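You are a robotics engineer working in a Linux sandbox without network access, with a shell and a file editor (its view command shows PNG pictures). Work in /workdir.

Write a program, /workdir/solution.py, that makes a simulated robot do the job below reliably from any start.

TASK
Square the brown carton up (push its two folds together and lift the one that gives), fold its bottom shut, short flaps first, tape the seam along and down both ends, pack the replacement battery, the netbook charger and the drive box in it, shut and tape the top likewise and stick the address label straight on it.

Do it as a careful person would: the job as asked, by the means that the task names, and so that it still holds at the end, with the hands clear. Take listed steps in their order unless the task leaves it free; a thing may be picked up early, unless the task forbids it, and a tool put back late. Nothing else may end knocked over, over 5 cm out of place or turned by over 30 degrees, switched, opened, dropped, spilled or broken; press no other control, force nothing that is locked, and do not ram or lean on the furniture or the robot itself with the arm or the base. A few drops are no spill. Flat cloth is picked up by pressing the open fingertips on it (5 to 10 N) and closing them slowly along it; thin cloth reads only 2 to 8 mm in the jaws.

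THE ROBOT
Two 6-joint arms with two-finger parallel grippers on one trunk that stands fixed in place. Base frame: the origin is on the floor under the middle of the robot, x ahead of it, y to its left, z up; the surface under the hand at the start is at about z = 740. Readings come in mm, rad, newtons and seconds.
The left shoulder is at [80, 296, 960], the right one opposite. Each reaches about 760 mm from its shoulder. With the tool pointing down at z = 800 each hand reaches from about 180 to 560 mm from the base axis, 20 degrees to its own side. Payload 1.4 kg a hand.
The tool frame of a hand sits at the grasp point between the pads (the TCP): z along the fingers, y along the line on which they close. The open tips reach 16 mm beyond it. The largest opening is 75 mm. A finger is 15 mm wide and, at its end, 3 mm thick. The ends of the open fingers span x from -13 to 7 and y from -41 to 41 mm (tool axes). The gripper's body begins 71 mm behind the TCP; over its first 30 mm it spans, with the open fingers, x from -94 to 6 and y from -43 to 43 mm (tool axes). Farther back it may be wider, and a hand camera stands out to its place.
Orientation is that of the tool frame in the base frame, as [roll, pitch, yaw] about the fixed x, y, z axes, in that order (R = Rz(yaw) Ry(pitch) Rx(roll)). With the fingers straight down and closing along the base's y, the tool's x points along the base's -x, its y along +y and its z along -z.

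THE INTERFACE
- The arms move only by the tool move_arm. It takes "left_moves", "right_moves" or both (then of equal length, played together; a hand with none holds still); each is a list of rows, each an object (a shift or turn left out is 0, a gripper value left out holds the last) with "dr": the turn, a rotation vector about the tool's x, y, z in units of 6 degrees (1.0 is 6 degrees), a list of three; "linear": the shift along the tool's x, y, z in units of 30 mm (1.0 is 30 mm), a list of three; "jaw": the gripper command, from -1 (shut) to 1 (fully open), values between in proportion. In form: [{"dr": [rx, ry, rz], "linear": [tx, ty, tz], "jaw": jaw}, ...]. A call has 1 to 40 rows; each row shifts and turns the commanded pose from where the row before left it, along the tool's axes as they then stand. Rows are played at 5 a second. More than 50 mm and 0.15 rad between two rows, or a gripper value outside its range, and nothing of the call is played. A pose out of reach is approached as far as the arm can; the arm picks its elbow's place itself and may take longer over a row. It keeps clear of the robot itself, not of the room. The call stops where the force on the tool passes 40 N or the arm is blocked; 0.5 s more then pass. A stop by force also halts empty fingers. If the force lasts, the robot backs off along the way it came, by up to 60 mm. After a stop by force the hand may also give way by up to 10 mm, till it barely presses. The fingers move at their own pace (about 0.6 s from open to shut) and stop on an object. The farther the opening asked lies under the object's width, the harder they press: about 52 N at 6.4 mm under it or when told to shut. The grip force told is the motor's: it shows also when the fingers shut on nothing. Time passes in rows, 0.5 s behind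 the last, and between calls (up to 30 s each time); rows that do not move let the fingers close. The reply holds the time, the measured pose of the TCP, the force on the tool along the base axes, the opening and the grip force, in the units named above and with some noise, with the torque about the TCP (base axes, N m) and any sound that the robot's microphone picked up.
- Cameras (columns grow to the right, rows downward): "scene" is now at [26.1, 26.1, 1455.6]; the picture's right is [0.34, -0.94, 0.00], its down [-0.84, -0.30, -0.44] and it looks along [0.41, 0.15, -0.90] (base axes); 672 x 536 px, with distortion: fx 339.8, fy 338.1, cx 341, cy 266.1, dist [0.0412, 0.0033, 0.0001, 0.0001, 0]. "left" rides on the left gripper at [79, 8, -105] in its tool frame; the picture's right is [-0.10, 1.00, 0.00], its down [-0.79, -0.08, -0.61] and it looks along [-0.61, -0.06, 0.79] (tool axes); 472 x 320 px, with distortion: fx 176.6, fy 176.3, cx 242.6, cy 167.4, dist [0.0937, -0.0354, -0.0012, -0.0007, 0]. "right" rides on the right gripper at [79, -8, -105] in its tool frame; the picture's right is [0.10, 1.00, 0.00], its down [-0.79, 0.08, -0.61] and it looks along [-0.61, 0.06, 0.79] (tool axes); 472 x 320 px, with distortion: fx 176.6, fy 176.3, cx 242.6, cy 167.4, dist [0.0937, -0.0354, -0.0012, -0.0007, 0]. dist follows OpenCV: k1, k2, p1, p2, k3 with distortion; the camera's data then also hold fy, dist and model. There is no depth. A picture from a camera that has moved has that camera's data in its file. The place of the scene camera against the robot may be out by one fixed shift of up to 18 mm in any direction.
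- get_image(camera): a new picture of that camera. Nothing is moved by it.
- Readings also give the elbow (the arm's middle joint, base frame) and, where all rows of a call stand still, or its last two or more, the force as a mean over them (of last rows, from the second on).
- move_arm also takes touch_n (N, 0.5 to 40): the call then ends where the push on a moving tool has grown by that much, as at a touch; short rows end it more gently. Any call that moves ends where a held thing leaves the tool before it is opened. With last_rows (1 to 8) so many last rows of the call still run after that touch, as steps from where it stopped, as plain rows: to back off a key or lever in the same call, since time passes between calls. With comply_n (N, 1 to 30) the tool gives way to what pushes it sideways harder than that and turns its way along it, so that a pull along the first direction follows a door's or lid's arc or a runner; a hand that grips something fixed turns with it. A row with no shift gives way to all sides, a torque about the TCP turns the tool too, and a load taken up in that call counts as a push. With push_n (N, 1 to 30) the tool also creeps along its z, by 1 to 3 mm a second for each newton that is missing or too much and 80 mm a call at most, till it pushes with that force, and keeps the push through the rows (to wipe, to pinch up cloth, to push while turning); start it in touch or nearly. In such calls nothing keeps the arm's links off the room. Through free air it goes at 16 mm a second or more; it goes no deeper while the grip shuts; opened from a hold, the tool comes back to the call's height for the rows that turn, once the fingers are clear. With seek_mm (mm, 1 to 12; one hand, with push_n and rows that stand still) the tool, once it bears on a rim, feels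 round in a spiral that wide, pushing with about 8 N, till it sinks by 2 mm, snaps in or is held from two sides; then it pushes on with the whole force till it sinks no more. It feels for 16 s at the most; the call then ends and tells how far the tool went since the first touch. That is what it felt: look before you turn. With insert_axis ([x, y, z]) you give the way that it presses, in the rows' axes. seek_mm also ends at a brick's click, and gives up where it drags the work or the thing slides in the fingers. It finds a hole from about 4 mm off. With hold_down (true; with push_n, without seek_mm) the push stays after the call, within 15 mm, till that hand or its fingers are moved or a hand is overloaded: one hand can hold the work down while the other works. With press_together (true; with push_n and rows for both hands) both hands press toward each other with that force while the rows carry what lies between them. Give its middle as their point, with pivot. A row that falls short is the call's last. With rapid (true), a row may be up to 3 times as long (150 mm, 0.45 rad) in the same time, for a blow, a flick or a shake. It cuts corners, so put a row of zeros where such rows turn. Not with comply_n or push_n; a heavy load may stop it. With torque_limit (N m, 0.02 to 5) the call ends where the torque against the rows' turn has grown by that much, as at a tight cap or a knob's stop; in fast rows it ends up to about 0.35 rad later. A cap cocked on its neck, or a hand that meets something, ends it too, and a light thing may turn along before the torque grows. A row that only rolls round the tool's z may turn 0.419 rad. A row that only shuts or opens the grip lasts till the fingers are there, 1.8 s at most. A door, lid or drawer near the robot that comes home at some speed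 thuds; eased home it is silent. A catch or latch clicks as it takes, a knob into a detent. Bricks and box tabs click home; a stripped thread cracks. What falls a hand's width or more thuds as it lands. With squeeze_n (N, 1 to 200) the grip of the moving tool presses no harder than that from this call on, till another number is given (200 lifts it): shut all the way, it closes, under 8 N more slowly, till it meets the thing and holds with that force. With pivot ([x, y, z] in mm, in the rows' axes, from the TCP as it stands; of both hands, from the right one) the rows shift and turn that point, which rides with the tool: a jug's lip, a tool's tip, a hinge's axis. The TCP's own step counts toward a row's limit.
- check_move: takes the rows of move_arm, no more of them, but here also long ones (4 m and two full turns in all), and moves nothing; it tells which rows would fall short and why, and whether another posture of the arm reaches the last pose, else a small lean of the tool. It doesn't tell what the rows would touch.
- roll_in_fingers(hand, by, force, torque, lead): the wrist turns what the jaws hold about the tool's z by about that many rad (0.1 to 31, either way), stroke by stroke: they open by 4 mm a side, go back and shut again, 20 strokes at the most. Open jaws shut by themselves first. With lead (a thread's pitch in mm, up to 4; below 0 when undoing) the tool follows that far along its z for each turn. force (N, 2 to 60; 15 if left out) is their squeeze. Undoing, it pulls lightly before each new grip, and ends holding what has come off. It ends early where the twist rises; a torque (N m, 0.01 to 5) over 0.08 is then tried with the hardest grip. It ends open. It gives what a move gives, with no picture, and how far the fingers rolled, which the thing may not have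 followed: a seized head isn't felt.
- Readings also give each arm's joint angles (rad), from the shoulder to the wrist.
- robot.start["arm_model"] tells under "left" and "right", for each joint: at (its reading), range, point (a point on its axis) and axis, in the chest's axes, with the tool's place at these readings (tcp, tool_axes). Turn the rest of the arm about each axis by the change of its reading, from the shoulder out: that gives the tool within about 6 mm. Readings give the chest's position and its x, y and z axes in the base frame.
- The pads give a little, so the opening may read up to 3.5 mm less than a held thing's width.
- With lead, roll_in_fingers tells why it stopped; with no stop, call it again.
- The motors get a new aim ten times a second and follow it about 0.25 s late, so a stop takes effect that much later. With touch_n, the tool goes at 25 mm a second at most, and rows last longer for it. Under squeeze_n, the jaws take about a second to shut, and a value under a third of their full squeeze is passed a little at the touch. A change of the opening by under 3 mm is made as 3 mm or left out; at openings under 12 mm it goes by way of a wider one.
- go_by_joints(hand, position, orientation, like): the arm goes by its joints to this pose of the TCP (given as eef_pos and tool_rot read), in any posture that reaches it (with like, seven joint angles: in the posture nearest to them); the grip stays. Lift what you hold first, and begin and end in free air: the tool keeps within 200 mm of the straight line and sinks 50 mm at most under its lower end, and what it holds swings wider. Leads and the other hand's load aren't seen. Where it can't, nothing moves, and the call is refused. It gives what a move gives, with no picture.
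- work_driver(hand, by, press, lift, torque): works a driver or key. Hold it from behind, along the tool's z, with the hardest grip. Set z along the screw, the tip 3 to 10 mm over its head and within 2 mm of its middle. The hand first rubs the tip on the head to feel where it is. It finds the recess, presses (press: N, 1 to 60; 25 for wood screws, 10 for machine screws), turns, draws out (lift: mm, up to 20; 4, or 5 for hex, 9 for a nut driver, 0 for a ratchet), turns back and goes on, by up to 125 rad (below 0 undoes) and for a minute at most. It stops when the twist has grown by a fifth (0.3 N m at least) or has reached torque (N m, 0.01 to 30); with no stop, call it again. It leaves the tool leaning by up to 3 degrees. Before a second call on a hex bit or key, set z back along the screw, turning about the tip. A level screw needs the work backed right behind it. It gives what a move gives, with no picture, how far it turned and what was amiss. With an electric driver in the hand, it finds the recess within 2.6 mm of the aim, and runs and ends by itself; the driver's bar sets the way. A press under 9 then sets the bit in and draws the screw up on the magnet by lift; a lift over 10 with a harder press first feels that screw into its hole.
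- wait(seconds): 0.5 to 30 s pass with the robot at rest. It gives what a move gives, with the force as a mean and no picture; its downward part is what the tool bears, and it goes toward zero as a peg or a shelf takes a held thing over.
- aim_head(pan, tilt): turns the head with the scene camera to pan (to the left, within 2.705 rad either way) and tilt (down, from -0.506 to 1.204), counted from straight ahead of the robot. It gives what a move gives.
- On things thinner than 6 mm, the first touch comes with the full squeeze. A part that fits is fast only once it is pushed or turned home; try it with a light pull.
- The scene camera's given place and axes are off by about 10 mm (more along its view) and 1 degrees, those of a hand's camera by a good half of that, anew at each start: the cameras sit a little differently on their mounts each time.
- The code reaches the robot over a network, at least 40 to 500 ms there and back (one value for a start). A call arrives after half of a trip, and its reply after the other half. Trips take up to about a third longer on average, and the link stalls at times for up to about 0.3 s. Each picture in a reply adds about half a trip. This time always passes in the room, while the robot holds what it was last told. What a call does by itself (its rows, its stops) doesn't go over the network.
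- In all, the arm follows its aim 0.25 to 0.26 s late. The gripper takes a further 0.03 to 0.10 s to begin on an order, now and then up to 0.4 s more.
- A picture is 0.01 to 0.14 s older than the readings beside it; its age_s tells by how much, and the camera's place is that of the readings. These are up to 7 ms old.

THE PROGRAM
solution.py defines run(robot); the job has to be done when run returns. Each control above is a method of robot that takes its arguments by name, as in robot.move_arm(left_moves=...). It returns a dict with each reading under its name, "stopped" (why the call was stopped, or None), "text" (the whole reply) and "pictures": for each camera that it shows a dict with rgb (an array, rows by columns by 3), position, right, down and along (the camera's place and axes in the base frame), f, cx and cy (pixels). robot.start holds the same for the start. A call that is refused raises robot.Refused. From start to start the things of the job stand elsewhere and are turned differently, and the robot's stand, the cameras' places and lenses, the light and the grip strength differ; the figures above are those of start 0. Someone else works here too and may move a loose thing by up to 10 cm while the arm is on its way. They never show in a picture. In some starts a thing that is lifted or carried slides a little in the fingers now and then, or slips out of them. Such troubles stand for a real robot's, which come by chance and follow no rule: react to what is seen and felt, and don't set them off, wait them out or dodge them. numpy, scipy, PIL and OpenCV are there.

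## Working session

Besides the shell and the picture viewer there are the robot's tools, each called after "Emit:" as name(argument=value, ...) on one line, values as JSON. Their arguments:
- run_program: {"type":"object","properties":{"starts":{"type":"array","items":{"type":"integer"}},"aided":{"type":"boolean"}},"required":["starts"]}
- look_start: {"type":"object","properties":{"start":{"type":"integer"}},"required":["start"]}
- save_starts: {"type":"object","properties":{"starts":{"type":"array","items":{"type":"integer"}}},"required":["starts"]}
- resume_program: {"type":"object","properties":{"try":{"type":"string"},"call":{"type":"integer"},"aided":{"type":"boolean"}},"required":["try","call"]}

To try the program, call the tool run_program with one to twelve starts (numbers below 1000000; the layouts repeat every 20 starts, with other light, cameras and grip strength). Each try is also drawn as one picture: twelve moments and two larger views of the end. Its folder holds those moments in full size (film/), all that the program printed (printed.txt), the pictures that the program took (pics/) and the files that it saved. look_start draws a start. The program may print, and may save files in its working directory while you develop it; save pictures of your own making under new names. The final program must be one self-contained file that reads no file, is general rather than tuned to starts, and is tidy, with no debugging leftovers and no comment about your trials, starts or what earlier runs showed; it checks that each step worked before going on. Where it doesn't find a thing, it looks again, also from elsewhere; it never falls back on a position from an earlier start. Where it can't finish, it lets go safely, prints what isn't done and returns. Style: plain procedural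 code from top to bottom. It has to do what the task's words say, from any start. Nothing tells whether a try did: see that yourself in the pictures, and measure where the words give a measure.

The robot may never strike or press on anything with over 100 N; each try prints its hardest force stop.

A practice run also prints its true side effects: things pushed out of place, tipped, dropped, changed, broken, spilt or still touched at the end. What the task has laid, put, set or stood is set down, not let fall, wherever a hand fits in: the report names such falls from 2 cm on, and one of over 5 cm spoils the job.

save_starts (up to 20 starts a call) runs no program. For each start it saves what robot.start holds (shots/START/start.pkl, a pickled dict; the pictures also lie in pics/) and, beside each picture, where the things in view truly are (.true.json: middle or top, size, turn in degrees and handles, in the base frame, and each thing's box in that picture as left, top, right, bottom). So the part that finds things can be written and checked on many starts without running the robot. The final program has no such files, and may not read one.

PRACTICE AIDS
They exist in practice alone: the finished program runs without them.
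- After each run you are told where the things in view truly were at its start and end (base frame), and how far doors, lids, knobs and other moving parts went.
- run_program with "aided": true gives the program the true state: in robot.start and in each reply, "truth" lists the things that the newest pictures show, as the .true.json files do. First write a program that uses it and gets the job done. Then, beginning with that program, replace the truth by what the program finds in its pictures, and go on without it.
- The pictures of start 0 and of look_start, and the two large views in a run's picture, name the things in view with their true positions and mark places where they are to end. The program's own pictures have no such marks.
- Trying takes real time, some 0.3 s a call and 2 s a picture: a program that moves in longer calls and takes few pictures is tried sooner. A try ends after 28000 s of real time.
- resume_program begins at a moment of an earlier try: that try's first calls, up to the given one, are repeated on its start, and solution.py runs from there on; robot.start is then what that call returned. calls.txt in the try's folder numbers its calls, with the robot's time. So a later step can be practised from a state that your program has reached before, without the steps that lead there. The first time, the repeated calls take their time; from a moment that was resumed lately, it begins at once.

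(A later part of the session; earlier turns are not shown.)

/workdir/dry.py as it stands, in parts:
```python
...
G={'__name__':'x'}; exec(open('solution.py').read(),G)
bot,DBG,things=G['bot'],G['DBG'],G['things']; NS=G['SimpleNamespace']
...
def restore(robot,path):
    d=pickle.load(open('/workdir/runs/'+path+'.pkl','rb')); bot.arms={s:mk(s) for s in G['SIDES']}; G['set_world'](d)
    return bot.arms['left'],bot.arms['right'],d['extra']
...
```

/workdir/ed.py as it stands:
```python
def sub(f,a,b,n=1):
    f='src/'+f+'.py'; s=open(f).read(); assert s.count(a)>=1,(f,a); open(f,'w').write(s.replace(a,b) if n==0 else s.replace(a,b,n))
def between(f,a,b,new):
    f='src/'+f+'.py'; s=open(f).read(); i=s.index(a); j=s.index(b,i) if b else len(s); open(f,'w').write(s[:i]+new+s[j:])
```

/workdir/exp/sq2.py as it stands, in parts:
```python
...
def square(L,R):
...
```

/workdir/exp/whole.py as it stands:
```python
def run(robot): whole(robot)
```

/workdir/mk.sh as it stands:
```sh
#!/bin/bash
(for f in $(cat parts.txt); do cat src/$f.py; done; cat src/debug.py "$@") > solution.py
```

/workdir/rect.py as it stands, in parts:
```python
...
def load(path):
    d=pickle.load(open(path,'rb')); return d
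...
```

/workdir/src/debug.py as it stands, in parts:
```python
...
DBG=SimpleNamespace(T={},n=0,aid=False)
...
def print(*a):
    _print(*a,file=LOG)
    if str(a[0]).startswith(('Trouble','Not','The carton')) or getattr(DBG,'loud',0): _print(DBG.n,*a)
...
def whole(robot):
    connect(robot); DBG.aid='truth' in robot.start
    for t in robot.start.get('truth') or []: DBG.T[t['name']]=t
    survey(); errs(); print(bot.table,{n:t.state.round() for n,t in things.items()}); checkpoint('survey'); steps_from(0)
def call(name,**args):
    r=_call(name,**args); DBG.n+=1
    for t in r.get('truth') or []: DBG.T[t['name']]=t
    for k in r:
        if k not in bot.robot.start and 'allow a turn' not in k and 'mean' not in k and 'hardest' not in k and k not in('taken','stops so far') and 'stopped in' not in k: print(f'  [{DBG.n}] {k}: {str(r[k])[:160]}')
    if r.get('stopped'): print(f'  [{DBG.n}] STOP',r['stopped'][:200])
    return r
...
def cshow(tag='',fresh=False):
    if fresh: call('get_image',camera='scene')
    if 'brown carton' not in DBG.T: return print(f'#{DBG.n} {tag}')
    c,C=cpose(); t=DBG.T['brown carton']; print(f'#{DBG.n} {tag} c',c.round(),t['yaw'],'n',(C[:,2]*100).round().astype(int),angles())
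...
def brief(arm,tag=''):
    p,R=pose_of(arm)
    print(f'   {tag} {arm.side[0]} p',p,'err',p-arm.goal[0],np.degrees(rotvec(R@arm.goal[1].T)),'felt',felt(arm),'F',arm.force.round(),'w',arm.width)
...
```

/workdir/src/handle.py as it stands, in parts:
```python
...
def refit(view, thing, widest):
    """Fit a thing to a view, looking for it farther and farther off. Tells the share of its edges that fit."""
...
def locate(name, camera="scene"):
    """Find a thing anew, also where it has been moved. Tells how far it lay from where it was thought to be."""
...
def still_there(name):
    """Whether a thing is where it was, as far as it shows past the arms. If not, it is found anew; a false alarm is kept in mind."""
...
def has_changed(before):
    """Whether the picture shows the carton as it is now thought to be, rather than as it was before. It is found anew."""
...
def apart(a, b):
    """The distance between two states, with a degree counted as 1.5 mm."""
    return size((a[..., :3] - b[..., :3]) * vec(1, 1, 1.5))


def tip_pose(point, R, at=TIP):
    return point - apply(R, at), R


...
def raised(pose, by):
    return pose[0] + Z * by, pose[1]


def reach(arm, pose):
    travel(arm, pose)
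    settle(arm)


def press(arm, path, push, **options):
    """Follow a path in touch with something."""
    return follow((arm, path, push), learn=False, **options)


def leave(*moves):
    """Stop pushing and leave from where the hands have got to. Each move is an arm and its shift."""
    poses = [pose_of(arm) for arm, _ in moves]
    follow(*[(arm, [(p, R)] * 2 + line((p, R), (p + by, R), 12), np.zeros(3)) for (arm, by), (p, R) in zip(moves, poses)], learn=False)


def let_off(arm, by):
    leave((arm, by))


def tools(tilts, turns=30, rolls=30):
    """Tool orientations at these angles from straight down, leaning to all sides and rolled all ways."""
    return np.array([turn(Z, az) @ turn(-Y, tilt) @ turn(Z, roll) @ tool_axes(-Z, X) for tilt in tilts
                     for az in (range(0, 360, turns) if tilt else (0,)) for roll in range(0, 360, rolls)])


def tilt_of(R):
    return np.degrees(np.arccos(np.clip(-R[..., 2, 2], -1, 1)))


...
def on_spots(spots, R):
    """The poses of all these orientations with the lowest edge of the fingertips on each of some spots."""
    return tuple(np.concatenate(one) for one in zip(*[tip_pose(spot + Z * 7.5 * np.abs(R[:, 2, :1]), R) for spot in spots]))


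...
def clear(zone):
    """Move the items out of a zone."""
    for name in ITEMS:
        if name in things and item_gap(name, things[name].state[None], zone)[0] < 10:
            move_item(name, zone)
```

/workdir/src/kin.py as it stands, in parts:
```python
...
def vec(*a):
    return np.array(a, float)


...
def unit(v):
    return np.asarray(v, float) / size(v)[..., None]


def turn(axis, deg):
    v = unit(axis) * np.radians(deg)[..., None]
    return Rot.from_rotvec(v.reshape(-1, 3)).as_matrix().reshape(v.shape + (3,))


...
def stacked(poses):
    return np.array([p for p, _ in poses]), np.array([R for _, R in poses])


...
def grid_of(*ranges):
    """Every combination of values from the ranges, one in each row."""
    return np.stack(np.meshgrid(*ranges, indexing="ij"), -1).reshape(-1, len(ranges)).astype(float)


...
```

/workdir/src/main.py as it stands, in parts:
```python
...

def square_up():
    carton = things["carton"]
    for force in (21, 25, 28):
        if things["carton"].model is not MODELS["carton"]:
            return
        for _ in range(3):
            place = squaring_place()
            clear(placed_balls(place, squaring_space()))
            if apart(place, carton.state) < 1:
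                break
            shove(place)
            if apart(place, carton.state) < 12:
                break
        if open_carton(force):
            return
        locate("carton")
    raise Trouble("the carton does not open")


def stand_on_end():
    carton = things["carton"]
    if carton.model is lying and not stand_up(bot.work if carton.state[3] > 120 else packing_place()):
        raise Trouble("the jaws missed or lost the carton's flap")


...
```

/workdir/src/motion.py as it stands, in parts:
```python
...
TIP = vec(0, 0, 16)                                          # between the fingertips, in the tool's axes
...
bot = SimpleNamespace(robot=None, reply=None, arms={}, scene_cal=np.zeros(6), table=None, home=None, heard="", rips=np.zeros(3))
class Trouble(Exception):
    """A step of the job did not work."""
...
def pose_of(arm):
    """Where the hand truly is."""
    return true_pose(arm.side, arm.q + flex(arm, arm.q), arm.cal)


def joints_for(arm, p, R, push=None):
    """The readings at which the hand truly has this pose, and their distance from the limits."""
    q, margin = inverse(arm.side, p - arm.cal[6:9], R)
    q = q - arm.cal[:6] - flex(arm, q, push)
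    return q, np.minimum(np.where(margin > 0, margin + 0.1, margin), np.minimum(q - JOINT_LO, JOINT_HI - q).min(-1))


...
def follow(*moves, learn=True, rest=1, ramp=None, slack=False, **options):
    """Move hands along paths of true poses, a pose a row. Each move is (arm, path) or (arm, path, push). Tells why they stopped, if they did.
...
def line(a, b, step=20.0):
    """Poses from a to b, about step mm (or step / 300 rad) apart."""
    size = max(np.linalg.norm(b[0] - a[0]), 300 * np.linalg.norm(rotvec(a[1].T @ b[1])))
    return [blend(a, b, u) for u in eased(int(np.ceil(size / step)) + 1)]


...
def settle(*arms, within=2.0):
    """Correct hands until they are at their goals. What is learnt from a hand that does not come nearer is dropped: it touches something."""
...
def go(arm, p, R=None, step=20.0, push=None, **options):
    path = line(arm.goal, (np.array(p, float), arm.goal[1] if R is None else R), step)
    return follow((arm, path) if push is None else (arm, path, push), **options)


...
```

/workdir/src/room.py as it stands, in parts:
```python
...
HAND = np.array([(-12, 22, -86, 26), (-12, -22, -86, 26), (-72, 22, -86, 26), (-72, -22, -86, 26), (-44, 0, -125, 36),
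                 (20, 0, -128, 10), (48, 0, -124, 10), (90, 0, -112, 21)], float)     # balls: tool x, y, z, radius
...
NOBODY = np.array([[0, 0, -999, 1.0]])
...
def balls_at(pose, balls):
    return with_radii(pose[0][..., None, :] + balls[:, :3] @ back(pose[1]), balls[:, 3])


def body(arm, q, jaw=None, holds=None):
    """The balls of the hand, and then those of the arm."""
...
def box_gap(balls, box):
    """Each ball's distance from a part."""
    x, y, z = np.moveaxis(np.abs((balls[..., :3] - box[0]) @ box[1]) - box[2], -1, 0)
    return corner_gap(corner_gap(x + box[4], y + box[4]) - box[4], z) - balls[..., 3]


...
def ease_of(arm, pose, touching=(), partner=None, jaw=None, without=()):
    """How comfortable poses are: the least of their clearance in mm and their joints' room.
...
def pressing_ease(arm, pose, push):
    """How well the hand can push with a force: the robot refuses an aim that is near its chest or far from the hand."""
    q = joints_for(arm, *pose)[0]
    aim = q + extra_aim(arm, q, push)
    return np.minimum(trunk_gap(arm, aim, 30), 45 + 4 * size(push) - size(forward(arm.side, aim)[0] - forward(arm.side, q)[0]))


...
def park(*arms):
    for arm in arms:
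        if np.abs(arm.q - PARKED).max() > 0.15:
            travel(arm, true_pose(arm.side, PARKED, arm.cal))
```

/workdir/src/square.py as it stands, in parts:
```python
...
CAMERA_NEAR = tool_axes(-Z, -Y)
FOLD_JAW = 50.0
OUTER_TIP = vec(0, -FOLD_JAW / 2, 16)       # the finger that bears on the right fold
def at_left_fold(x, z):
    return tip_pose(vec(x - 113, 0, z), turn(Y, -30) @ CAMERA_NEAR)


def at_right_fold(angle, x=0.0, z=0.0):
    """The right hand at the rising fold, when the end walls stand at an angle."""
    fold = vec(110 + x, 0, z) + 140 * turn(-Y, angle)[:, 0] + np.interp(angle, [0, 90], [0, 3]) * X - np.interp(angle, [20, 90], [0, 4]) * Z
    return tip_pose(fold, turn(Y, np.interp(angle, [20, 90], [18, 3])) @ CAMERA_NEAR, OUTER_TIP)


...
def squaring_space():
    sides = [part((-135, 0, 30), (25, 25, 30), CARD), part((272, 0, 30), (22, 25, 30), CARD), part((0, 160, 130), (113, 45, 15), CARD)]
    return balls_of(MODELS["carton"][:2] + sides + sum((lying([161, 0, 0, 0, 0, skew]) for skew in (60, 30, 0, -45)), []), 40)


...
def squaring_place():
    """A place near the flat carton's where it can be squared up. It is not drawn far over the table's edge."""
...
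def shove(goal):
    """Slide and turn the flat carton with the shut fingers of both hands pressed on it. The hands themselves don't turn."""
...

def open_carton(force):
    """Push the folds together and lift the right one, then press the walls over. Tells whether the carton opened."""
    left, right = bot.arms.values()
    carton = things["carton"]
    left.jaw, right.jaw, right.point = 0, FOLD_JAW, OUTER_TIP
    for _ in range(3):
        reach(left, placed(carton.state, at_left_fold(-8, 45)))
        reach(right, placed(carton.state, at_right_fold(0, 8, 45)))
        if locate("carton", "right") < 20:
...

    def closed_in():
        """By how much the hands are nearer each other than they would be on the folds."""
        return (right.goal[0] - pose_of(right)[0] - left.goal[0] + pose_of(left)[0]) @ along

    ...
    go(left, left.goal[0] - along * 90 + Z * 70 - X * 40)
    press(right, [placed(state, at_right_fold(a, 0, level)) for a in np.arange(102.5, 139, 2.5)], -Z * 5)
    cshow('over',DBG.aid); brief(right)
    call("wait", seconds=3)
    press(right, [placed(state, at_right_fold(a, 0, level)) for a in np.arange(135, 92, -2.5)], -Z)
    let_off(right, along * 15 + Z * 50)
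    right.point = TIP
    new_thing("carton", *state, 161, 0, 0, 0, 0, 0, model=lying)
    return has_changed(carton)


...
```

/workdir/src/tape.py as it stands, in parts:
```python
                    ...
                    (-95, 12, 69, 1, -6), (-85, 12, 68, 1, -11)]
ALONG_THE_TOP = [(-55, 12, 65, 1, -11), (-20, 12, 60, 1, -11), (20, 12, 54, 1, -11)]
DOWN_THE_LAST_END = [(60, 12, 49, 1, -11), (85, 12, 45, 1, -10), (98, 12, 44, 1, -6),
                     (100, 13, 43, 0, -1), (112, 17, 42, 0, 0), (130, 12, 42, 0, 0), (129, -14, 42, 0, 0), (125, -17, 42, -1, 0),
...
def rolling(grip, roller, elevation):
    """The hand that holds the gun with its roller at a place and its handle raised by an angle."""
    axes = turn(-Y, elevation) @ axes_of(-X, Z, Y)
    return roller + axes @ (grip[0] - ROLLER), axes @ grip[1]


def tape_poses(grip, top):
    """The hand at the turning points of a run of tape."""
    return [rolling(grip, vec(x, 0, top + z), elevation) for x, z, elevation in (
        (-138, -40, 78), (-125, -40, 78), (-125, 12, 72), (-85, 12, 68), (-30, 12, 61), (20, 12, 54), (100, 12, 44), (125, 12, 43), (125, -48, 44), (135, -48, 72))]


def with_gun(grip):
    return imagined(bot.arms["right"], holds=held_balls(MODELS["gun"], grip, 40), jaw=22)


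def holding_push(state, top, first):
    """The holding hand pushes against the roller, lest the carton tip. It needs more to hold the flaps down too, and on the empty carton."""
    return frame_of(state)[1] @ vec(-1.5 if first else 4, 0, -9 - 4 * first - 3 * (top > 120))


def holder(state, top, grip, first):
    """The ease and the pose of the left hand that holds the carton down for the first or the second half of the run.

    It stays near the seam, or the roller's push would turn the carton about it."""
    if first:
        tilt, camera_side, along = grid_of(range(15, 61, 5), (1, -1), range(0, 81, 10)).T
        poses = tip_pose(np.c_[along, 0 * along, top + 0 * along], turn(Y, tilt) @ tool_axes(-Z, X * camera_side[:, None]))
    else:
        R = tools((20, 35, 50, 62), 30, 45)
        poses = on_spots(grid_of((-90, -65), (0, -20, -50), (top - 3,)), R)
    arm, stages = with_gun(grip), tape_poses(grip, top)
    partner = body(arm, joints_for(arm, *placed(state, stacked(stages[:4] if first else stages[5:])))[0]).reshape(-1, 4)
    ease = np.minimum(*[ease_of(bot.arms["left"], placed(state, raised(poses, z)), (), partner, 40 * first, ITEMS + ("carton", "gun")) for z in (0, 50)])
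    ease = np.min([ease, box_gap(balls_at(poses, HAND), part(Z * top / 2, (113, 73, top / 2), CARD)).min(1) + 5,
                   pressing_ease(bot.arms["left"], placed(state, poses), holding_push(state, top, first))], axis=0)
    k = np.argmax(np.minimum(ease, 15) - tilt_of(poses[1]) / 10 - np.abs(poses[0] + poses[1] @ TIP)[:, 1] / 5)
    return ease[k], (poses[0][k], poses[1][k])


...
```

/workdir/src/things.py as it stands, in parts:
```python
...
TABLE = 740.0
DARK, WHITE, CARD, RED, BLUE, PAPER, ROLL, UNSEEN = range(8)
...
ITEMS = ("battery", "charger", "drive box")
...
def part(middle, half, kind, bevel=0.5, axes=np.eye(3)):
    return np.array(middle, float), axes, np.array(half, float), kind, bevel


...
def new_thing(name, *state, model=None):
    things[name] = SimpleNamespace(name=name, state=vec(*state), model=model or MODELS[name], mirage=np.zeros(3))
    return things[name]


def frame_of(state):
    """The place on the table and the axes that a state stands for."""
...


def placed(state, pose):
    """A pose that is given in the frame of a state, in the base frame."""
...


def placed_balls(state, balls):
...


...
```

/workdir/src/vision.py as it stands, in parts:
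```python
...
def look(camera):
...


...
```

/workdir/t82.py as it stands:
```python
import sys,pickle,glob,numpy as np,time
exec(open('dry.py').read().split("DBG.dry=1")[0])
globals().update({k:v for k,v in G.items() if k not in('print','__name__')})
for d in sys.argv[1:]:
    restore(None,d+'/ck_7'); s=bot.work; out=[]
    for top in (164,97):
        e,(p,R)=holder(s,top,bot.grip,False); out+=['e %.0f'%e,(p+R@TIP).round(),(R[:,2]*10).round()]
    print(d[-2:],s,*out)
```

```bash
cd /workdir && cat > t83.py <<'E'
import glob,re
for d in sorted(glob.glob('runs/0[89][0-9]_*/log.txt')):
    s=open(d).read()
    if '===== 2' not in s or d<'runs/085': continue
    s=s.split('===== 2')[1].split('===== 3')[0]; out=[]
    for a in s.split('   touch')[1:]:
        li=re.findall(r'lift (-?\d+) h \S+ (\S+).*?\] ?(\S*)\n',a); th=re.findall(r'th(15|25|45).*\] ?(.*)\n.*?err \[(.*?)\].*?felt \[(.*?)\]',a)
        out.append(' '.join('%s%s'%(x[0],x[2] and '('+x[2][3:]+')') for x in li[1:])+' > '+' '.join('%d/%d%s'%(float(t[2].split()[1]),float(t[3].split()[1]),t[1] and '('+t[1][3:]+')') for t in th))
    print(d[5:8],d.split('start')[1][:2],' || '.join(out))
E
python t83.py; grep -n -A12 "^def lying" src/things.py; ls runs | grep 099 | tr '\n' ' '; ls runs/099_start78/ck* | tr '\n' ' '
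```

```text
085 29  >  || -4 -3(5) -2(11) > -1/14(14) -1/8(23) -2/6(42)
086 31  >  ||  >  ||  >  || 5 0(6) 8(14) > 1/13(14) 1/7(22) 3/5(44)
087 32  >  || -4 -3(5) -3(10) > -2/14(13) -4/8(22) -6/6(41)
090 40 -3 -3(4) -2(9) > -3/14(13) -3/8(21) -3/6(41)
090 41 -3 -2(7) 0(12) > 0/13(15) 0/7(23) -1/5(43)
090 42 -1 -1(6) -0(11) > 0/13(14) 1/7(23) 0/5(43)
090 43 -3 -3(7) -1(13) > -2/14(14) -2/8(23) -1/6(44)
090 44 -5 -5(6) -3(11) > -3/14(14) -2/8(23) -1/6(44)
090 45 -1 -1(5) -0(10) > -2/13(13) 0/7(22) -2/5(41)
090 46  >  || -3 -2(9) 0(16) > 0/13(16) 0/7(25) 0/5(43)
090 47 -3 -2(7) 0(6) > -1/14(14) 0/7(23) 0/5(44)
090 48 -2 -3(6) -1(11) > -1/13(14) 0/7(23) -1/6(43)
090 49 -4 -4(5) -3(10) > -3/13(13) -3/8(21) -3/6(41)
090 50 -2 -2(5) -1(11) > -1/14(14) -4/8(21) -3/6(42)
090 51 0 0(6) 7(13) > 3/13(15) 2/7(23) 4/5(44)
095 52 -4 -4(6) -2(11) > -2/14(14) -2/8(23) -3/6(43)
095 54 -3 -3(5) -2(10) > 0/13(13) -1/8(22) -2/6(42)
095 55 -1 -2(5) -0(10) > -1/14(13) -2/8(21) -2/6(42)
095 56 -4 -4(7) -3(12) > -3/14(14) -2/8(23) -2/6(42)
095 57 -2 -2(6) -1(11) > -1/13(13) -1/7(22) -2/6(42)
095 59 1 1(7) 0(6) > 0/14(12) 0/7(23) 0/5(44)
095 62 -4 -4(7) -2(12) > -1/13(14) -1/7(23) -2/6(42)
095 63 -2 -2(6) -0(12) > -1/14(15) -2/8(22) 0/6(43)
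095 68 -2 -2(5) -1(11) > -2/13(14) -1/7(23) -1/6(43)
095 70 -0 -1(7) 1(12) > -2/13(13) -4/8(22) -3/6(43)
095 73 -4 -4(5) -3(9) > -2/14(13) -2/7(22) -3/6(42)
099 78 -5 -4(7) -3(13) > -3/13(15) -2/8(23) -2/6(42)
099 80 -4 -4(5) -3(9) > -3/14(13) -3/8(22) -6/6(41)
099 81 -3 -2(7) -1(13) > 0/14(14) 0/8(23) 0/6(43)
099 83 -1(3) -1(8) 0(12) > -2/14(15) -2/8(23) -1/6(43)
099 84 -4 -4(5) -3(10) > -1/14(14) 0/8(24) -1/6(43)
099 85 1 1(5) 2(10) > 0/13(13) 0/7(22) 0/5(41)
099 86 14(6) 0(6) 7(14) > 6/12(14) 6/6(22) 3/4(41)
099 87 -4 -3(6) -2(11) > -1/13(14) -1/8(22) -2/6(42)
099 88 -3 -3(6) -1(11) > 0/13(14) 0/7(23) -1/6(43)
099 90 0 -0 0 > -3/13 -8/9 -24/10 || 3(6) 83(104) > 
099 91 5(4) 4(6) 7(13) > 3/13(14) 3/7(22) 2/5(42)
099 92 -3 -3(5) -2(10) > -2/14(13) -3/8(22) -5/6(41)
59:def lying(state):
60-    """The same carton on its side, with the flaps of its state toward -y and the middle of its lowest wall as its place."""
61-    shift, over = turn(Z, -state[5]) @ Y * 71.5 + Y * 1.5 - Z * (state[0] - HALF[2]), turn(X, 90)
62-    return [(over @ (middle + shift), over @ axes, *rest) for middle, axes, *rest in standing(state)]
63-
64-
65-def taped(rim):
66-    return standing([rim, 90, 90, 90, 90, 0])
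67-
68-
69-def new_thing(name, *state, model=None):
70-    things[name] = SimpleNamespace(name=name, state=vec(*state), model=model or MODELS[name], mirage=np.zeros(3))
71-    return things[name]
099_start78 099_start80 099_start81 099_start83 099_start84 099_start85 099_start86 099_start87 099_start88 099_start90 099_start91 099_start92 runs/099_start78/ck_1.pkl runs/099_start78/ck_10.pkl runs/099_start78/ck_11.pkl runs/099_start78/ck_12.pkl runs/099_start78/ck_13.pkl runs/099_start78/ck_14.pkl runs/099_start78/ck_15.pkl runs/099_start78/ck_16.pkl runs/099_start78/ck_2.pkl runs/099_start78/ck_3.pkl runs/099_start78/ck_4.pkl runs/099_start78/ck_5.pkl runs/099_start78/ck_6.pkl runs/099_start78/ck_7.pkl runs/099_start78/ck_8.pkl runs/099_start78/ck_9.pkl runs/099_start78/ck_survey.pkl runs/099_start78/ck_t.pkl 
```

```bash
cd /workdir && export OMP_NUM_THREADS=1 OPENBLAS_NUM_THREADS=1 && cat > tmp/e.py <<'E'
from ed import *
s=open('src/square.py').read(); i=s.index('def open_carton'); j=s.index('    return has_changed(carton)\n',i)+len('    return has_changed(carton)\n')
new='''def closed_in(state):
    """By how much the hands are nearer each other than they would be on the folds."""
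    left, right = bot.arms.values()
    return (right.goal[0] - pose_of(right)[0] - left.goal[0] + pose_of(left)[0]) @ frame_of(state)[1][:, 0]


def raise_fold(state, last, level):
    """From an angle of the end walls, take the right fold up and press it far over, so that they spring back square.

    Tells whether the fold came along; it does not where the carton rises as a whole."""
    left, right = bot.arms.values()
    axes = frame_of(state)[1]
    along = axes[:, 0]

    def arc(first, end, step=2.5):
        return [placed(state, at_right_fold(angle, 0, level)) for angle in np.arange(first, end + step / 2, step)]

    for angle, push, down in ((15, 14, 0), (25, 8, 0), (35, 7, 0), (45, 6, 0), (70, 5, 0), (90, 5, 0.6), (100, 6, 2)):
        if angle < last + 2.5:
            continue
        way, path = axes @ unit(unit(-220 * X - 140 * turn(-Y, angle)[:, 0]) - Z * down), arc(last + 2.5, angle)
        follow((left, [left.goal] * len(path), -along * push * (way @ along)), (right, path, way * push), learn=False)
        last = angle
        cshow('th%d'%angle,DBG.aid); brief(right); brief(left)
        if angle <= 45 and not -14 < closed_in(state) < 25:
            return False
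    let_off(left, -along * 25 + Z * 40)
    go(left, left.goal[0] - along * 90 + Z * 70 - X * 40)
    press(right, arc(102.5, 137.5), -Z * 5)
    cshow('over',DBG.aid); brief(right)
    call("wait", seconds=3)
    press(right, arc(135, 92.5, -2.5), -Z)
    let_off(right, along * 15 + Z * 50)
    return True


def push_folds(state, force):
    """Push the folds together and lift the right one. Tells whether it has given, and whether the carton is squared."""
    left, right = bot.arms.values()
    along = frame_of(state)[1][:, 0]

    def both(left_pose, right_pose, force=0.0, hold=0, down=0):
        ends = placed(state, left_pose), placed(state, right_pose)
        follow(*[(arm, line(arm.goal, end, 4) + [end] * hold, along * force * way - Z * down)
                 for arm, end, way in zip((left, right), ends, (1, -1))], learn=False, rest=2)

    def height(arm):
        p, R = pose_of(arm)
        return (p + R @ arm.point)[2] - TABLE

    follow((left, line(left.goal, placed(state, at_left_fold(-7, 15)), 10)), (right, line(right.goal, placed(state, at_right_fold(0, 7, 15)), 10)))
    settle(left, right)
    both(at_left_fold(-8, -7), tip_pose(vec(259, 0, -8), turn(Y, 24) @ CAMERA_NEAR, OUTER_TIP), 0, 2, 3); print('   touch',height(left),height(right))
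    low, high = height(left) + 1.5, height(right) + 8
    both(at_left_fold(-7, low + 3), at_right_fold(0, 7, high + 3))
    both(at_left_fold(-6, low), at_right_fold(0, 6, high))
    settle(left, right, within=1.0); print('   at',height(left),height(right))
    for push, lift in ((6, 0), (force - 1, 0), (force, 10), (force, 20)):
        both(at_left_fold(0, low), at_right_fold(0, 0, high + lift), push, 2)
        cshow('lift %.0f h %.1f %.1f'%(closed_in(state),height(left),height(right)),DBG.aid)
        if closed_in(state) > 25:
            break
    else:
        if raise_fold(state, 10, high - 6):
            return True
    follow(*[(arm, [pose_of(arm)] * 3, np.zeros(3)) for arm in (left, right)], learn=False)
    go(right, *placed(state, at_right_fold(0, 5, high)), step=6, learn=False)
    leave((right, along * 12 + Z * 45), (left, -along * 12 + Z * 45))
    return False


def find_opening(state):
    """Find the carton anew after a push on its folds: still flat, or open by some angle."""
    park(*bot.arms.values())
    view = look("scene")
    shapes = [new_thing("carton", *state[:3])] + [new_thing("carton", *state[:3], 161, 0, 0, 0, 0, skew, model=lying) for skew in (3, 20, 40, 60)]
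    fits = []
    for shape in shapes:
        things["carton"] = shape
        fits.append(refit(view, shape, 125))
    things["carton"] = shapes[np.argmax(fits)]; print('opening',np.round(fits,2)*100,things["carton"].state)
    if max(fits) < 0.42:
        locate("carton")


def open_carton(force):
    """Square the carton up from how it lies. Tells whether that is done."""
    left, right = bot.arms.values()
    carton = things["carton"]
    flat = carton.model is not lying
    angle = 0 if flat else min(90 - carton.state[8], 85)
    left.jaw, right.jaw, right.point = 0, FOLD_JAW, OUTER_TIP
    for _ in range(3):
        reach(left, placed(carton.state, at_left_fold(-8 if flat else -30, 45)))
        reach(right, placed(carton.state, at_right_fold(angle, 8 if flat else 14, 45)))
        if locate("carton", "right") < 20 if flat else still_there("carton"):
            break
    state = carton.state[:3].copy()
    if not flat:
        follow((left, line(left.goal, placed(state, at_left_fold(-4, 4)), 5)),
               (right, line(right.goal, placed(state, at_right_fold(angle, 4, 0)), 5)), learn=False)
    squared = push_folds(state, force) if flat else raise_fold(state, angle, 0)
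    if not squared and not flat:
        leave((right, Z * 45), (left, Z * 45))
    right.point = TIP
    find_opening(state)
    return squared and things["carton"].model is lying and things["carton"].state[8] < 12
'''
new=new.replace("Tells whether it has given, and whether the carton is squared.","Tells whether it gave, so that the carton is squared.")
open('src/square.py','w').write(s[:i]+new+s[j:])
between('main','def square_up','def stand_on_end','''def square_up():
    for force in (21, 25, 28, 28):
        carton = things["carton"]
        if carton.model is lying:
            clear(placed_balls(carton.state, squaring_space()))
        else:
            make_ready_to_square()
        if open_carton(force):
            return
    raise Trouble("the carton does not open")


''')
sub('square','def closed_in(','''def make_ready_to_square():
    """Bring the flat carton to where it can be squared up, and clear the items from there."""
    carton = things["carton"]
    for _ in range(3):
        place = squaring_place()
        clear(placed_balls(place, squaring_space()))
        if apart(place, carton.state) < 1:
            return
        shove(place)
        if apart(place, carton.state) < 12:
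            return


def closed_in(''')
E
PYTHONPATH=. python tmp/e.py && sed -i "s/restore(None,d+'\/ck_7')/restore(None,d+'\/ck_7')/" t82.py && ./mk.sh exp/whole.py && python t82.py 099_start{78,80,81,83,84,85,87,88,91,92} 095_start{54,55,56,57,59} 2>&1 | tail -20; ls runs/099_start90/v2[78]*pkl; grep -n "has_changed" src/*.py | cut -c1-120
```

```text
78 [425.  80. 165.] e 12 [-90. -20. 166.] [-4.  8. -5.] e 11 [-65.   0. 101.] [ 0.  9. -5.]
80 [425.  80. 165.] e 20 [-90. -50. 164.] [-3.  5. -8.] e 17 [-90.   0. 100.] [ 0.  8. -6.]
81 [425. 120. 170.] e 20 [-90. -50. 164.] [-3.  5. -8.] e 17 [-90.   0. 100.] [ 0.  8. -6.]
83 [440.  60. 160.] e 12 [-90. -20. 166.] [-4.  8. -5.] e 8 [-65.   0.  99.] [ 0.  9. -5.]
84 [440.  60. 160.] e 15 [-90. -50. 165.] [-4.  7. -6.] e 12 [-90. -20.  99.] [-4.  8. -5.]
85 [440.  40. 160.] e 17 [-65. -50. 165.] [-4.  7. -6.] e 12 [-90. -20.  99.] [-4.  8. -5.]
87 [410. -20. 160.] e 10 [-65.   0. 168.] [ 0.  9. -5.] e 16 [-65.   0. 101.] [ 0.  9. -5.]
88 [440.  60. 160.] e 10 [-90. -20. 166.] [-4.  8. -5.] e 16 [-90. -50.  97.] [-3.  5. -8.]
91 [425.  80. 165.] e 19 [-90. -50. 164.] [-3.  5. -8.] e 19 [-90.   0. 100.] [ 0.  8. -6.]
92 [425. 120. 170.] e 17 [-65.   0. 168.] [ 0.  9. -5.] e 22 [-90.   0. 100.] [ 0.  8. -6.]
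54 [440. 100. 165.] e 12 [-90. -20. 166.] [-4.  8. -5.] e 15 [-90.   0. 100.] [ 0.  8. -6.]
55 [425.  80. 165.] e 16 [-90. -50. 164.] [-3.  5. -8.] e 16 [-65.   0. 101.] [ 0.  9. -5.]
56 [440.  60. 160.] e 17 [-65. -50. 165.] [-4.  7. -6.] e 12 [-90. -20.  99.] [-4.  8. -5.]
57 [440.  60. 160.] e 12 [-90. -20. 166.] [-4.  8. -5.] e 12 [-90. -20.  99.] [-4.  8. -5.]
59 [440.  20. 155.] e 14 [-65. -50. 161.] [-4.  7. -6.] e 15 [-90. -50.  94.] [-4.  8. -5.]
runs/099_start90/v285_scene.pkl
runs/099_start90/v287_scene.pkl
runs/099_start90/v289_scene.pkl
src/handle.py:48:def has_changed(before):
src/square.py:336:    return has_changed(carton)
src/tip.py:98:    if not has_changed(carton):
```

```bash
cd /workdir && export OMP_NUM_THREADS=1 OPENBLAS_NUM_THREADS=1 && cat > t82.py <<'E'
import sys,pickle,glob,numpy as np,time
exec(open('dry.py').read().split("DBG.dry=1")[0])
globals().update({k:v for k,v in G.items() if k not in('print','__name__')})
for d in sys.argv[1:]:
    restore(None,d+'/ck_7'); state=bot.work; top=164; grip=bot.grip; L=bot.arms['left']
    R=tools((20,35,50,62),15,30); arm,stages=with_gun(grip),tape_poses(grip,top)
    for x in (-90,-60):
        poses=on_spots([vec(x,0,top-3)],R); out=[]
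        for st in (stages[5:],[rolling(grip,vec(60,0,top+12),49)]+stages[6:],stages[6:],None):
            partner=NOBODY if st is None else body(arm, joints_for(arm, *placed(state, stacked(st)))[0]).reshape(-1, 4)
            e=np.minimum(*[ease_of(L, placed(state, raised(poses, z)), (), partner, 0, ITEMS + ("carton", "gun")) for z in (0, 50)])
            e=np.min([e, box_gap(balls_at(poses, HAND), part(Z * top / 2, (113, 73, top / 2), CARD)).min(1) + 5, pressing_ease(L, placed(state, poses), holding_push(state, top, False))],axis=0)
            k=(e.clip(None,15)-tilt_of(R)/10).argmax(); out+=['%d'%e[k],(R[k][:,2]*10).round().astype(int)]
        print(d[-2:],state,x,*out)
E
python t82.py 099_start{80,81,84,85,87} 095_start59
```

```text
80 [425.  80. 165.] -90 17 [-2  9 -5] 16 [-1  6 -8] 16 [-1  6 -8] 16 [-2  2 -9]
80 [425.  80. 165.] -60 7 [ 0  9 -5] 17 [-2  7 -6] 14 [-1  3 -9] 24 [-2  2 -9]
81 [425. 120. 170.] -90 17 [-2  9 -5] 13 [-2  3 -9] 13 [-2  3 -9] 16 [-3 -2 -9]
81 [425. 120. 170.] -60 7 [ 0  9 -5] 16 [-2  7 -6] 19 [-2  3 -9] 21 [-3 -2 -9]
84 [440.  60. 160.] -90 8 [-2  7 -6] 10 [-2  9 -5] 10 [-2  9 -5] 11 [-4  7 -6]
84 [440.  60. 160.] -60 7 [-2  9 -5] 14 [-2  9 -5] 16 [-1  6 -8] 18 [-2  2 -9]
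85 [440.  40. 160.] -90 8 [-2  9 -5] 10 [-2  7 -6] 10 [-2  7 -6] 11 [-3  5 -8]
85 [440.  40. 160.] -60 7 [-2  9 -5] 19 [-2  9 -5] 15 [-2  7 -6] 15 [-3  1 -9]
87 [410. -20. 160.] -90 10 [-2  9 -5] 10 [-2  9 -5] 11 [-2  9 -5] 11 [-2  9 -5]
87 [410. -20. 160.] -60 11 [ 0  9 -5] 15 [-2  7 -6] 15 [-2  7 -6] 15 [-2  7 -6]
59 [440.  20. 155.] -90 4 [-2  7 -6] 8 [-2  9 -5] 8 [-2  9 -5] 8 [-5 -5 -6]
59 [440.  20. 155.] -60 7 [-2  9 -5] 14 [-2  9 -5] 14 [-2  9 -5] 14 [-3  5 -8]
```

```bash
cd /workdir && export OMP_NUM_THREADS=1 OPENBLAS_NUM_THREADS=1 && cat > tmp/e.py <<'E'
from ed import *
sub('tape','on_spots(grid_of((-90, -65), (0, -20, -50), (top - 3,)), R)','on_spots([vec(x, y, top - 3) for x, y in ((-90, 0), (-60, 0), (-75, -20), (-75, -45))], R)')
sub('tape','(-20, 12, 60, 1, -11), (20, 12, 54, 1, -11)]','(-20, 12, 60, 1, -11), (15, 12, 55, 1, -11), (55, 12, 49, 1, -11)]')
sub('tape','DOWN_THE_LAST_END = [(60, 12, 49, 1, -11), (85,','DOWN_THE_LAST_END = [(85,')
sub('tape','(-30, 12, 61), (20, 12, 54), (100','(-20, 12, 60), (55, 12, 49), (100')
E
PYTHONPATH=. python tmp/e.py && ./mk.sh exp/whole.py && cat > t82.py <<'E'
import sys,pickle,glob,numpy as np,time
exec(open('dry.py').read().split("DBG.dry=1")[0])
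globals().update({k:v for k,v in G.items() if k not in('print','__name__')})
for d in sys.argv[1:]:
    restore(None,d+'/ck_7'); s=bot.work; out=[]
    for top in (164,97):
        e,(p,R)=holder(s,top,bot.grip,False); out+=['e %.0f'%e,(p+R@TIP).round(),(R[:,2]*10).round()]
    print(d[-2:],s,*out)
E
python t82.py 099_start{80,81,83,84,85,87,88,91} 095_start{54,57,59}; awk '/Trouble: the tape did/,0' runs/099_start80/log.txt | grep -v heard | cut -c1-150 | head -40; awk '/Trouble: the tape did/{n++} n==2' runs/099_start87/log.txt | grep -v heard | cut -c1-150 | head -20
```

```text
80 [425.  80. 165.] e 15 [-75. -20. 164.] [-3.  5. -8.] e 15 [-60.   0.  97.] [ 0.  3. -9.]
81 [425. 120. 170.] e 17 [-75. -20. 164.] [-3.  5. -8.] e 18 [-90.   0.  96.] [-2.  3. -9.]
83 [440.  60. 160.] e 15 [-75. -20. 165.] [-4.  7. -6.] e 13 [-60.   0.  98.] [ 0.  6. -8.]
84 [440.  60. 160.] e 14 [-75. -20. 165.] [-4.  7. -6.] e 10 [-90.   0.  98.] [-4.  7. -6.]
85 [440.  40. 160.] e 9 [-90.   0. 165.] [-4.  7. -6.] e 16 [-75. -20.  97.] [-3.  5. -8.]
87 [410. -20. 160.] e 13 [-60.   0. 167.] [ 0.  8. -6.] e 15 [-60.   0.  97.] [ 0.  3. -9.]
88 [440.  60. 160.] e 8 [-90.   0. 165.] [-4.  7. -6.] e 18 [-60.   0.  98.] [ 0.  6. -8.]
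91 [425.  80. 165.] e 13 [-60.   0. 167.] [ 0.  8. -6.] e 15 [-60.   0.  97.] [ 0.  3. -9.]
54 [440. 100. 165.] e 10 [-60.   0. 165.] [ 0.  6. -8.] e 22 [-60.   0.  98.] [ 0.  6. -8.]
57 [440.  60. 160.] e 16 [-75. -20. 165.] [-4.  7. -6.] e 16 [-75. -20.  98.] [-4.  7. -6.]
59 [440.  20. 155.] e 8 [-75. -20. 165.] [-4.  7. -6.] e 15 [-75. -45.  97.] [-3.  5. -8.]
Trouble: the tape did not stick all the way
  [479] STOP stopped in row 15 (right hand): the held thing left the tool; the commanded pose is now the measured one
   fit leaflet scene 0.51 [708.6 199.9 -85. ]
   fit carton scene 0.47 0.51 0.47 [423.9  64.9 166.8 161.   91.8  86.9  83.5  79.5   1.2]
   fit gun scene 0.05 [ 462.2 -287.8   63. ]
   fit gun scene 0.05 0.11 0.38 [ 552.6 -353.2   74.9]
   fit gun right 0.03 -0.01 0.47 [ 534.9 -347.7   50. ]
   fit gun right 0.43 0.65 [ 527.6 -346.9   32.8]
Trouble: the right arm finds no free way
   fit leaflet scene 0.52 [708.3 199.9 -85. ]
   fit carton scene 0.49 0.47 0.50 [421.7  66.2 167.  161.   91.7  87.1  80.2  72.7   1.9]
   fit gun scene 0.44 [ 528.2 -343.5   32.8]
   fit gun scene 0.44 0.43 0.43 [ 528.  -343.4   32.6]
ready [ 393.  -283.    10.9] [ 393.  -298.    60.9] 20.349440244674465 [74.6 66.3 55.8 35.5]
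   fit gun right 0.34 0.30 0.31 [ 525.6 -345.4   36.9]
   fit gun scene 0.43 0.43 0.39 0.35 [ 525.2 -340.7   26. ]
   fit gun right 0.36 0.37 0.34 [ 514.  -332.8   10. ]
   fit gun scene 0.44 0.43 0.43 0.45 [ 527.7 -343.1   31.7]
   fit gun right 0.36 0.34 0.38 [ 553.3 -352.1   82. ]
   fit gun scene 0.47 0.46 0.45 0.45 [ 527.8 -343.4   32.1]
   fit gun right 0.33 0.35 0.32 [ 522.7 -337.5   21.8]
   fit gun scene 0.43 0.43 0.40 0.39 [ 536.6 -349.4   49.3]
Trouble: the tape gun could not be gripped
Not done 7 tape the bottom
Trouble: the tape did not stick all the way
   in hand gun ('right',) [0.1] [ 2.3  0.1 -0.5 -0.   0.1  0.1]
   fit gun right 0.39 0.82 [ 493.7 -476.2   38.5]
#597  gun true [499.0, -471.0, 769.0] 38.0 0 mine [ 493.7 -476.2   38.5]
   fit carton scene 0.27 0.53 0.53 [456.4 -56.6 182.4 161.   90.3  84.   78.8  76.3   3.2]
   at r p [ 475.1 -510.3  766.2] err [-1.6  1.2 -2.8] [0.3 0.3 0.1] felt [-0.3 -0.3  0.8] F [-3.  1.  1.] w 49.8
take gun right 21.8
Trouble: the right arm finds no free way
   in hand gun ('right',) [0.8] [ 0.4 -0.4  4.9 -0.3  3.8 -0.5]
#625  gun true [499.0, -472.0, 769.0] 39.0 0 mine [ 494.6 -477.4   39.4]
Not done 7 tape the bottom
```

```bash
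cd /workdir && ls runs/099_start80/v4[789]*png runs/099_start80/v50*png | tr '\n' ' '; python - <<'E'
import pickle,glob,re
for s in (80,81):
    last=None
    for f in sorted(glob.glob('runs/099_start%d/v[45]*.pkl'%s)):
        d=pickle.load(open(f,'rb')); t=[t for t in d['truth'] or [] if 'gun' in t['name']]
        if t:
            x=(t[0]['centre'],t[0]['yaw'],t[0].get('tilt'))
            if x!=last: print(f[5:],x,{k:v for k,v in t[0].items() if k not in('name','box','centre','yaw','tilt')} if 'v48' in f else '')
            last=x
E
grep -h "left the tool" runs/09[059]*/log.txt | grep -c right; grep "slipped" runs/09[059]*/log.txt | cut -c6-80
```

```text
runs/099_start80/v483_scene.png runs/099_start80/v487_right.png runs/099_start80/v491_right.png runs/099_start80/v494_scene.png runs/099_start80/v497_right.png runs/099_start80/v500_scene.png runs/099_start80/v504_right.png runs/099_start80/v507_scene.png 099_start80/v408_right.pkl ([389.0, -289.0, 769.0], 61.0, 0) 
099_start80/v419_scene.pkl ([580.0, 42.0, 1080.0], -11.0, 91) 
099_start80/v427_right.pkl ([578.0, 42.0, 1078.0], -11.0, 91) 
099_start80/v429_left.pkl ([578.0, 42.0, 1079.0], -11.0, 91) 
099_start80/v487_right.pkl ([593.0, -325.0, 769.0], 133.0, 0) {'size': [307.0, 125.0, 58.0], 'foot_top_z': [740.0, 798.0], 'handles': [[669.0, -382.0, 769.0]]}
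099_start81/v402_right.pkl ([575.0, -322.0, 814.0], 64.0, 1) 
099_start81/v413_right.pkl ([576.0, -334.0, 769.0], 63.0, 0) 
099_start81/v433_scene.pkl ([575.0, 101.0, 1071.0], -2.0, 91) 
099_start81/v440_right.pkl ([573.0, 99.0, 1059.0], -4.0, 91) 
099_start81/v503_right.pkl ([578.0, -334.0, 812.0], 62.0, 1) 
099_start81/v512_right.pkl ([578.0, -332.0, 769.0], 64.0, 0) 
099_start81/v534_right.pkl ([586.0, -338.0, 769.0], 62.0, 0) 
099_start81/v552_scene.pkl ([581.0, 107.0, 1085.0], 6.0, 91) 
099_start81/v559_right.pkl ([575.0, 102.0, 1071.0], -1.0, 89) 
26
095_start52/log.txt:Trouble: the drive box slipped out of the hand
095_start63/log.txt:Trouble: the gun slipped out of the hand
095_start68/log.txt:Trouble: the gun slipped out of the hand
095_start70/log.txt:Trouble: the gun slipped out of the hand
099_start81/log.txt:Trouble: the gun slipped out of the hand
099_start86/log.txt:Trouble: the charger slipped out of the hand
099_start90/log.txt:Trouble: the battery slipped out of the hand
```

```bash
cd /workdir && grep -n "^def " src/vision.py | tr '\n' ' '; sed -n '/^def search/,/^def /p' src/vision.py | head -50; sed -n '/^def look(/,/^def /p' src/vision.py src/survey.py | head -24;  sed -n '/^def survey/,$p' src/survey.py; sed -n '/^def find_/,/^def survey/p' src/survey.py | head -50
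```

```text
8:def view_from(reply, camera): 23:def look(camera): 28:def shifted(pose, by): 32:def camera_pose(view): 41:def project(view, pose, points): 51:def sample(image, pixels, blank=0): 58:def hit_distance(eye, rays, box): 66:def open_pixels(view): 81:def silhouette(piece, eye, spacing): 98:def outline(parts, eye, spacing, others=(), inner=False): 118:def contrast(view, pose, parts, points, outward, number, mask, wood=None): 129:def differ(inner, outer): 135:def wood_colour(view, pose, mask): 141:def other_parts(thing): 145:def search(view, thing, xs, ys, yaws): 166:def edge_marks(view, thing, mask, reach): 192:def edge_errors(view, pose, parts, marks): 197:def adjust(views, shown, free, reaches=(6, 4, 3), more=list): def search(view, thing, xs, ys, yaws):
    """Put the thing at that place within the ranges where the picture fits it best, and tell how well."""
    pose, mask, best = camera_pose(view), open_pixels(view), (-1.0, thing.state)
    for piece in other_parts(thing):
        cv2.fillConvexPoly(mask, project(view, pose, silhouette(piece, pose[0], 5)[0]).round().astype(np.int32), 0)
    wood = wood_colour(view, pose, mask)
    tiles = [np.array_split(np.arange(*span, 5.0), np.ceil((span[1] - span[0]) / 170)) for span in (xs, ys)]
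    for tile in [np.dstack(np.meshgrid(x, y, 0.0)).reshape(-1, 3) for x in tiles[0] for y in tiles[1]]:
        middle = tile.mean(0)
        for yaw in yaws:
            parts = parts_of(thing, np.r_[middle[:2], yaw, thing.state[3:]])
            points, outward, number = outline(parts, pose[0], max(p[2].max() for p in parts) / 5)
            fit, seen = contrast(view, pose, parts, points + (tile - middle)[:, None], outward, number, mask, wood)
            score = fit.sum(1) / np.maximum(seen.sum(1), 0.7 * len(points))
            score[on_table(parts[0][0] + tile - middle) < parts[0][2][:2].min() / 2 - 20] = -1
            if score.max() > best[0]:
                best = score.max(), np.r_[tile[score.argmax(), :2], yaw, thing.state[3:]]
    thing.state = best[1]
    return best[0]


def edge_marks(view, thing, mask, reach):
def look(camera):
    call("wait", seconds=0.5)
    return view_from(call("get_image", camera=camera), camera)


def shifted(pose, by):
def survey_poses(arm, targets, count):
    """Poses that differ much in their joint angles and that all show many of the targets."""
    q = np.random.default_rng(1).uniform([-0.3, -0.1, 0.6, -0.3, 0.6, -1.8], [1.3, 1.1, 2.1, 1.4, 2.55, 1.8], (12000, 6))
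    p, R = true_pose(arm.side, q, arm.cal)
    seen, far = in_sight(arm, (p, R), targets)
    worth = (seen * np.minimum(1, 330 / far)).sum(1) * (ease_of(arm, (p, R)) > 40) * (p[:, 2] > 850)
    best = np.argsort(-worth)[:250]
    chosen = [best[0]]
    while len(chosen) < count:
        apart = size((q[best, None] - q[chosen]) * vec(2, 2, 2, 1.5, 1.5, 0.7)).min(1)
        chosen.append(best[np.argmax(apart * worth[best])])
    order = [chosen.pop(0)]
    while chosen:
        order.append(chosen.pop(int(np.argmin(size(q[chosen] - q[order[-1]])))))
    return list(zip(p[order], R[order]))


def align(view):
    """Nudge a hand's view so that the things lie where its picture has them."""
    (eye, axes), mask = camera_pose(view), open_pixels(view)
    sweep = np.radians(np.arange(-8, 8.1, 1.0))
    turns = np.stack(np.meshgrid(sweep, sweep, sweep[2::3]), -1).reshape(-1, 3) @ axes.T
    score = 0
    for thing in things.values():
        parts = parts_of(thing)
        points, outward, number = outline(parts, eye, max(p[2].max() for p in parts) / 5, other_parts(thing))
        points = eye + (points - eye) @ Rot.from_rotvec(turns).as_matrix()
        score = score + (contrast(view, (eye, axes), parts, points, outward, number, mask)[0]).sum(1)
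    view.nudge[3:] = turns[np.argmax(score)]
    adjust([view], list(things.values()), [(view.nudge, view.nudge.copy(), vec(12, 12, 12, 0.04, 0.04, 0.04))], (8, 6, 4, 3))


def apex_pixels(view):
    return project(view, shifted((view.position, view.axes), bot.arms[view.camera].cal[9:]), APEXES)


def seen_apexes(views):
    """Where several pictures of one hand's camera show its open fingertips."""
    bright = np.percentile([view.colours[..., 0] for view in views], 85, axis=0).astype(np.float32)
    found = []
    for at in apex_pixels(views[0]):
        grid = at + np.dstack(np.meshgrid(*[np.arange(-10, 10.1, 0.25)] * 2))
        patch = sample(bright, grid)
        labels = cv2.connectedComponents((patch < (patch.min() + np.median(patch[:40])) / 2).astype(np.uint8))[1]
        finger = grid[labels == labels[-1, patch[-1].argmin()]]
        found.append(finger[finger[:, 1] < finger[:, 1].min() + 3].mean(0))
    return np.array(found)


def calibrate(scene, series):
    """Work out the true places of the cameras, the hands and the things together, from a series of views by each hand."""
    views, shown = [scene] + sum(series, []), list(things.values())
    for view in views[1:]:
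        align(view)
    free = [(bot.scene_cal, 0, SCENE_SPREAD)] + [(arm.cal, 0, ARM_SPREAD) for arm in bot.arms.values()]
    free += [(thing.state, thing.state.copy(), 30.0) for thing in shown] + [(view.nudge, 0, NUDGE_SPREAD) for view in views[1:]]
    adjust(views, shown, free, (4, 5, 4))
    apexes = np.array([seen_apexes(one) for one in series])
    return adjust(views, shown, free, (4, 3), lambda: apexes - [apex_pixels(one[0]) for one in series])


def table_edges(view):
    """The x of the table's near edge and the y of its left edge, as far as the picture shows its wood."""
    pose, mask = camera_pose(view), open_pixels(view)
    xs, ys = np.arange(150, 620, 5.0), np.arange(600, -500, -5.0)
    pixels = project(view, pose, np.dstack(np.meshgrid(xs, ys, TABLE)))
    change = differ(sample(view.colours, pixels, 1), wood_colour(view, pose, mask))
    wood = (np.abs(change) < vec(0.6, 0.25, 0.12)).all(-1) & (sample(mask, pixels) > 0.99)
    wood = cv2.morphologyEx(wood.astype(np.uint8), cv2.MORPH_OPEN, np.ones((5, 5)))
    return np.percentile(xs[wood.argmax(1)[wood.any(1)]], 35), np.percentile(ys[wood.argmax(0)[wood.any(0)]], 65)


def on_table(points):
    """How far from the table's edges points lie."""
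    return np.minimum(points[..., 0] - bot.table[0], bot.table[1] - points[..., 1])


def survey():
    new_thing("all", 0, 0, 0, model=[part((450, 0, 0), (400, 700, 85), UNSEEN), part((800, 150, 133), (190, 300, 133), UNSEEN)])
    park(*bot.arms.values())
    del things["all"]
    scene, series = find_all(), []
    targets = [parts_of(things[name])[0][0] for name in ITEMS + ("feeder", "gun")] * 2
    origin, axes = frame_of(things["carton"].state)
    targets += [origin + axes @ vec(x, y, 5) for x in (-110, 250) for y in (-110, 110)]
    for arm in bot.arms.values():
        series.append([])
        for pose in survey_poses(arm, np.array(targets), 9):
            travel(arm, pose)
            series[-1].append(look(arm.side))
        park(arm)
    if np.median(calibrate(scene, series)) < 0.4:
        raise Trouble("the cameras' pictures don't agree")
    for arm in bot.arms.values():
        arm.goal, arm.bias = pose_of(arm), np.zeros(6)
    bot.table = table_edges(scene)
def find_all():
    """Find every thing in the scene picture, turning the head for those that don't show."""
    found = []
    for pan, tilt in ((0, 1.0), (0.35, 0.9), (-0.35, 0.9), (0, 0.75)):
        call("aim_head", pan=pan, tilt=tilt)
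        view = look("scene")
        bot.table = bot.table or table_edges(view)
        for name in [name for name in PLACES if name not in found]:
            thing = new_thing(name, 0, 0, 0)
            if search(view, thing, *PLACES[name]) > 0.42:
                adjust([view], [thing], [(thing.state, thing.state.copy(), 15.0)])
                found.append(name)
            else:
                del things[name]
        if len(found) == len(PLACES):
            if pan or tilt != 1.0:
                call("aim_head", pan=0, tilt=1.0)
                view = look("scene")
            return view
    raise Trouble("not found: " + ", ".join(name for name in PLACES if name not in found))


def in_sight(arm, pose, targets):
    """Which targets the hand's camera sees from each pose, past the fingers, and how far away they are."""
    (p, R), (position, axes) = pose, MOUNT[arm.side]
    d = (targets - (p + R @ position)[..., None, :]) @ (R @ axes)
    u, v = np.abs(d[..., 0]) / np.maximum(d[..., 2], 1), d[..., 1] / np.maximum(d[..., 2], 1)
    return (u < 1.05) & (v > -0.75) & ((v < -0.05) | ((u > 0.35 + v * 1.1) & (v < 0.6))), size(d)


def survey_poses(arm, targets, count):
```

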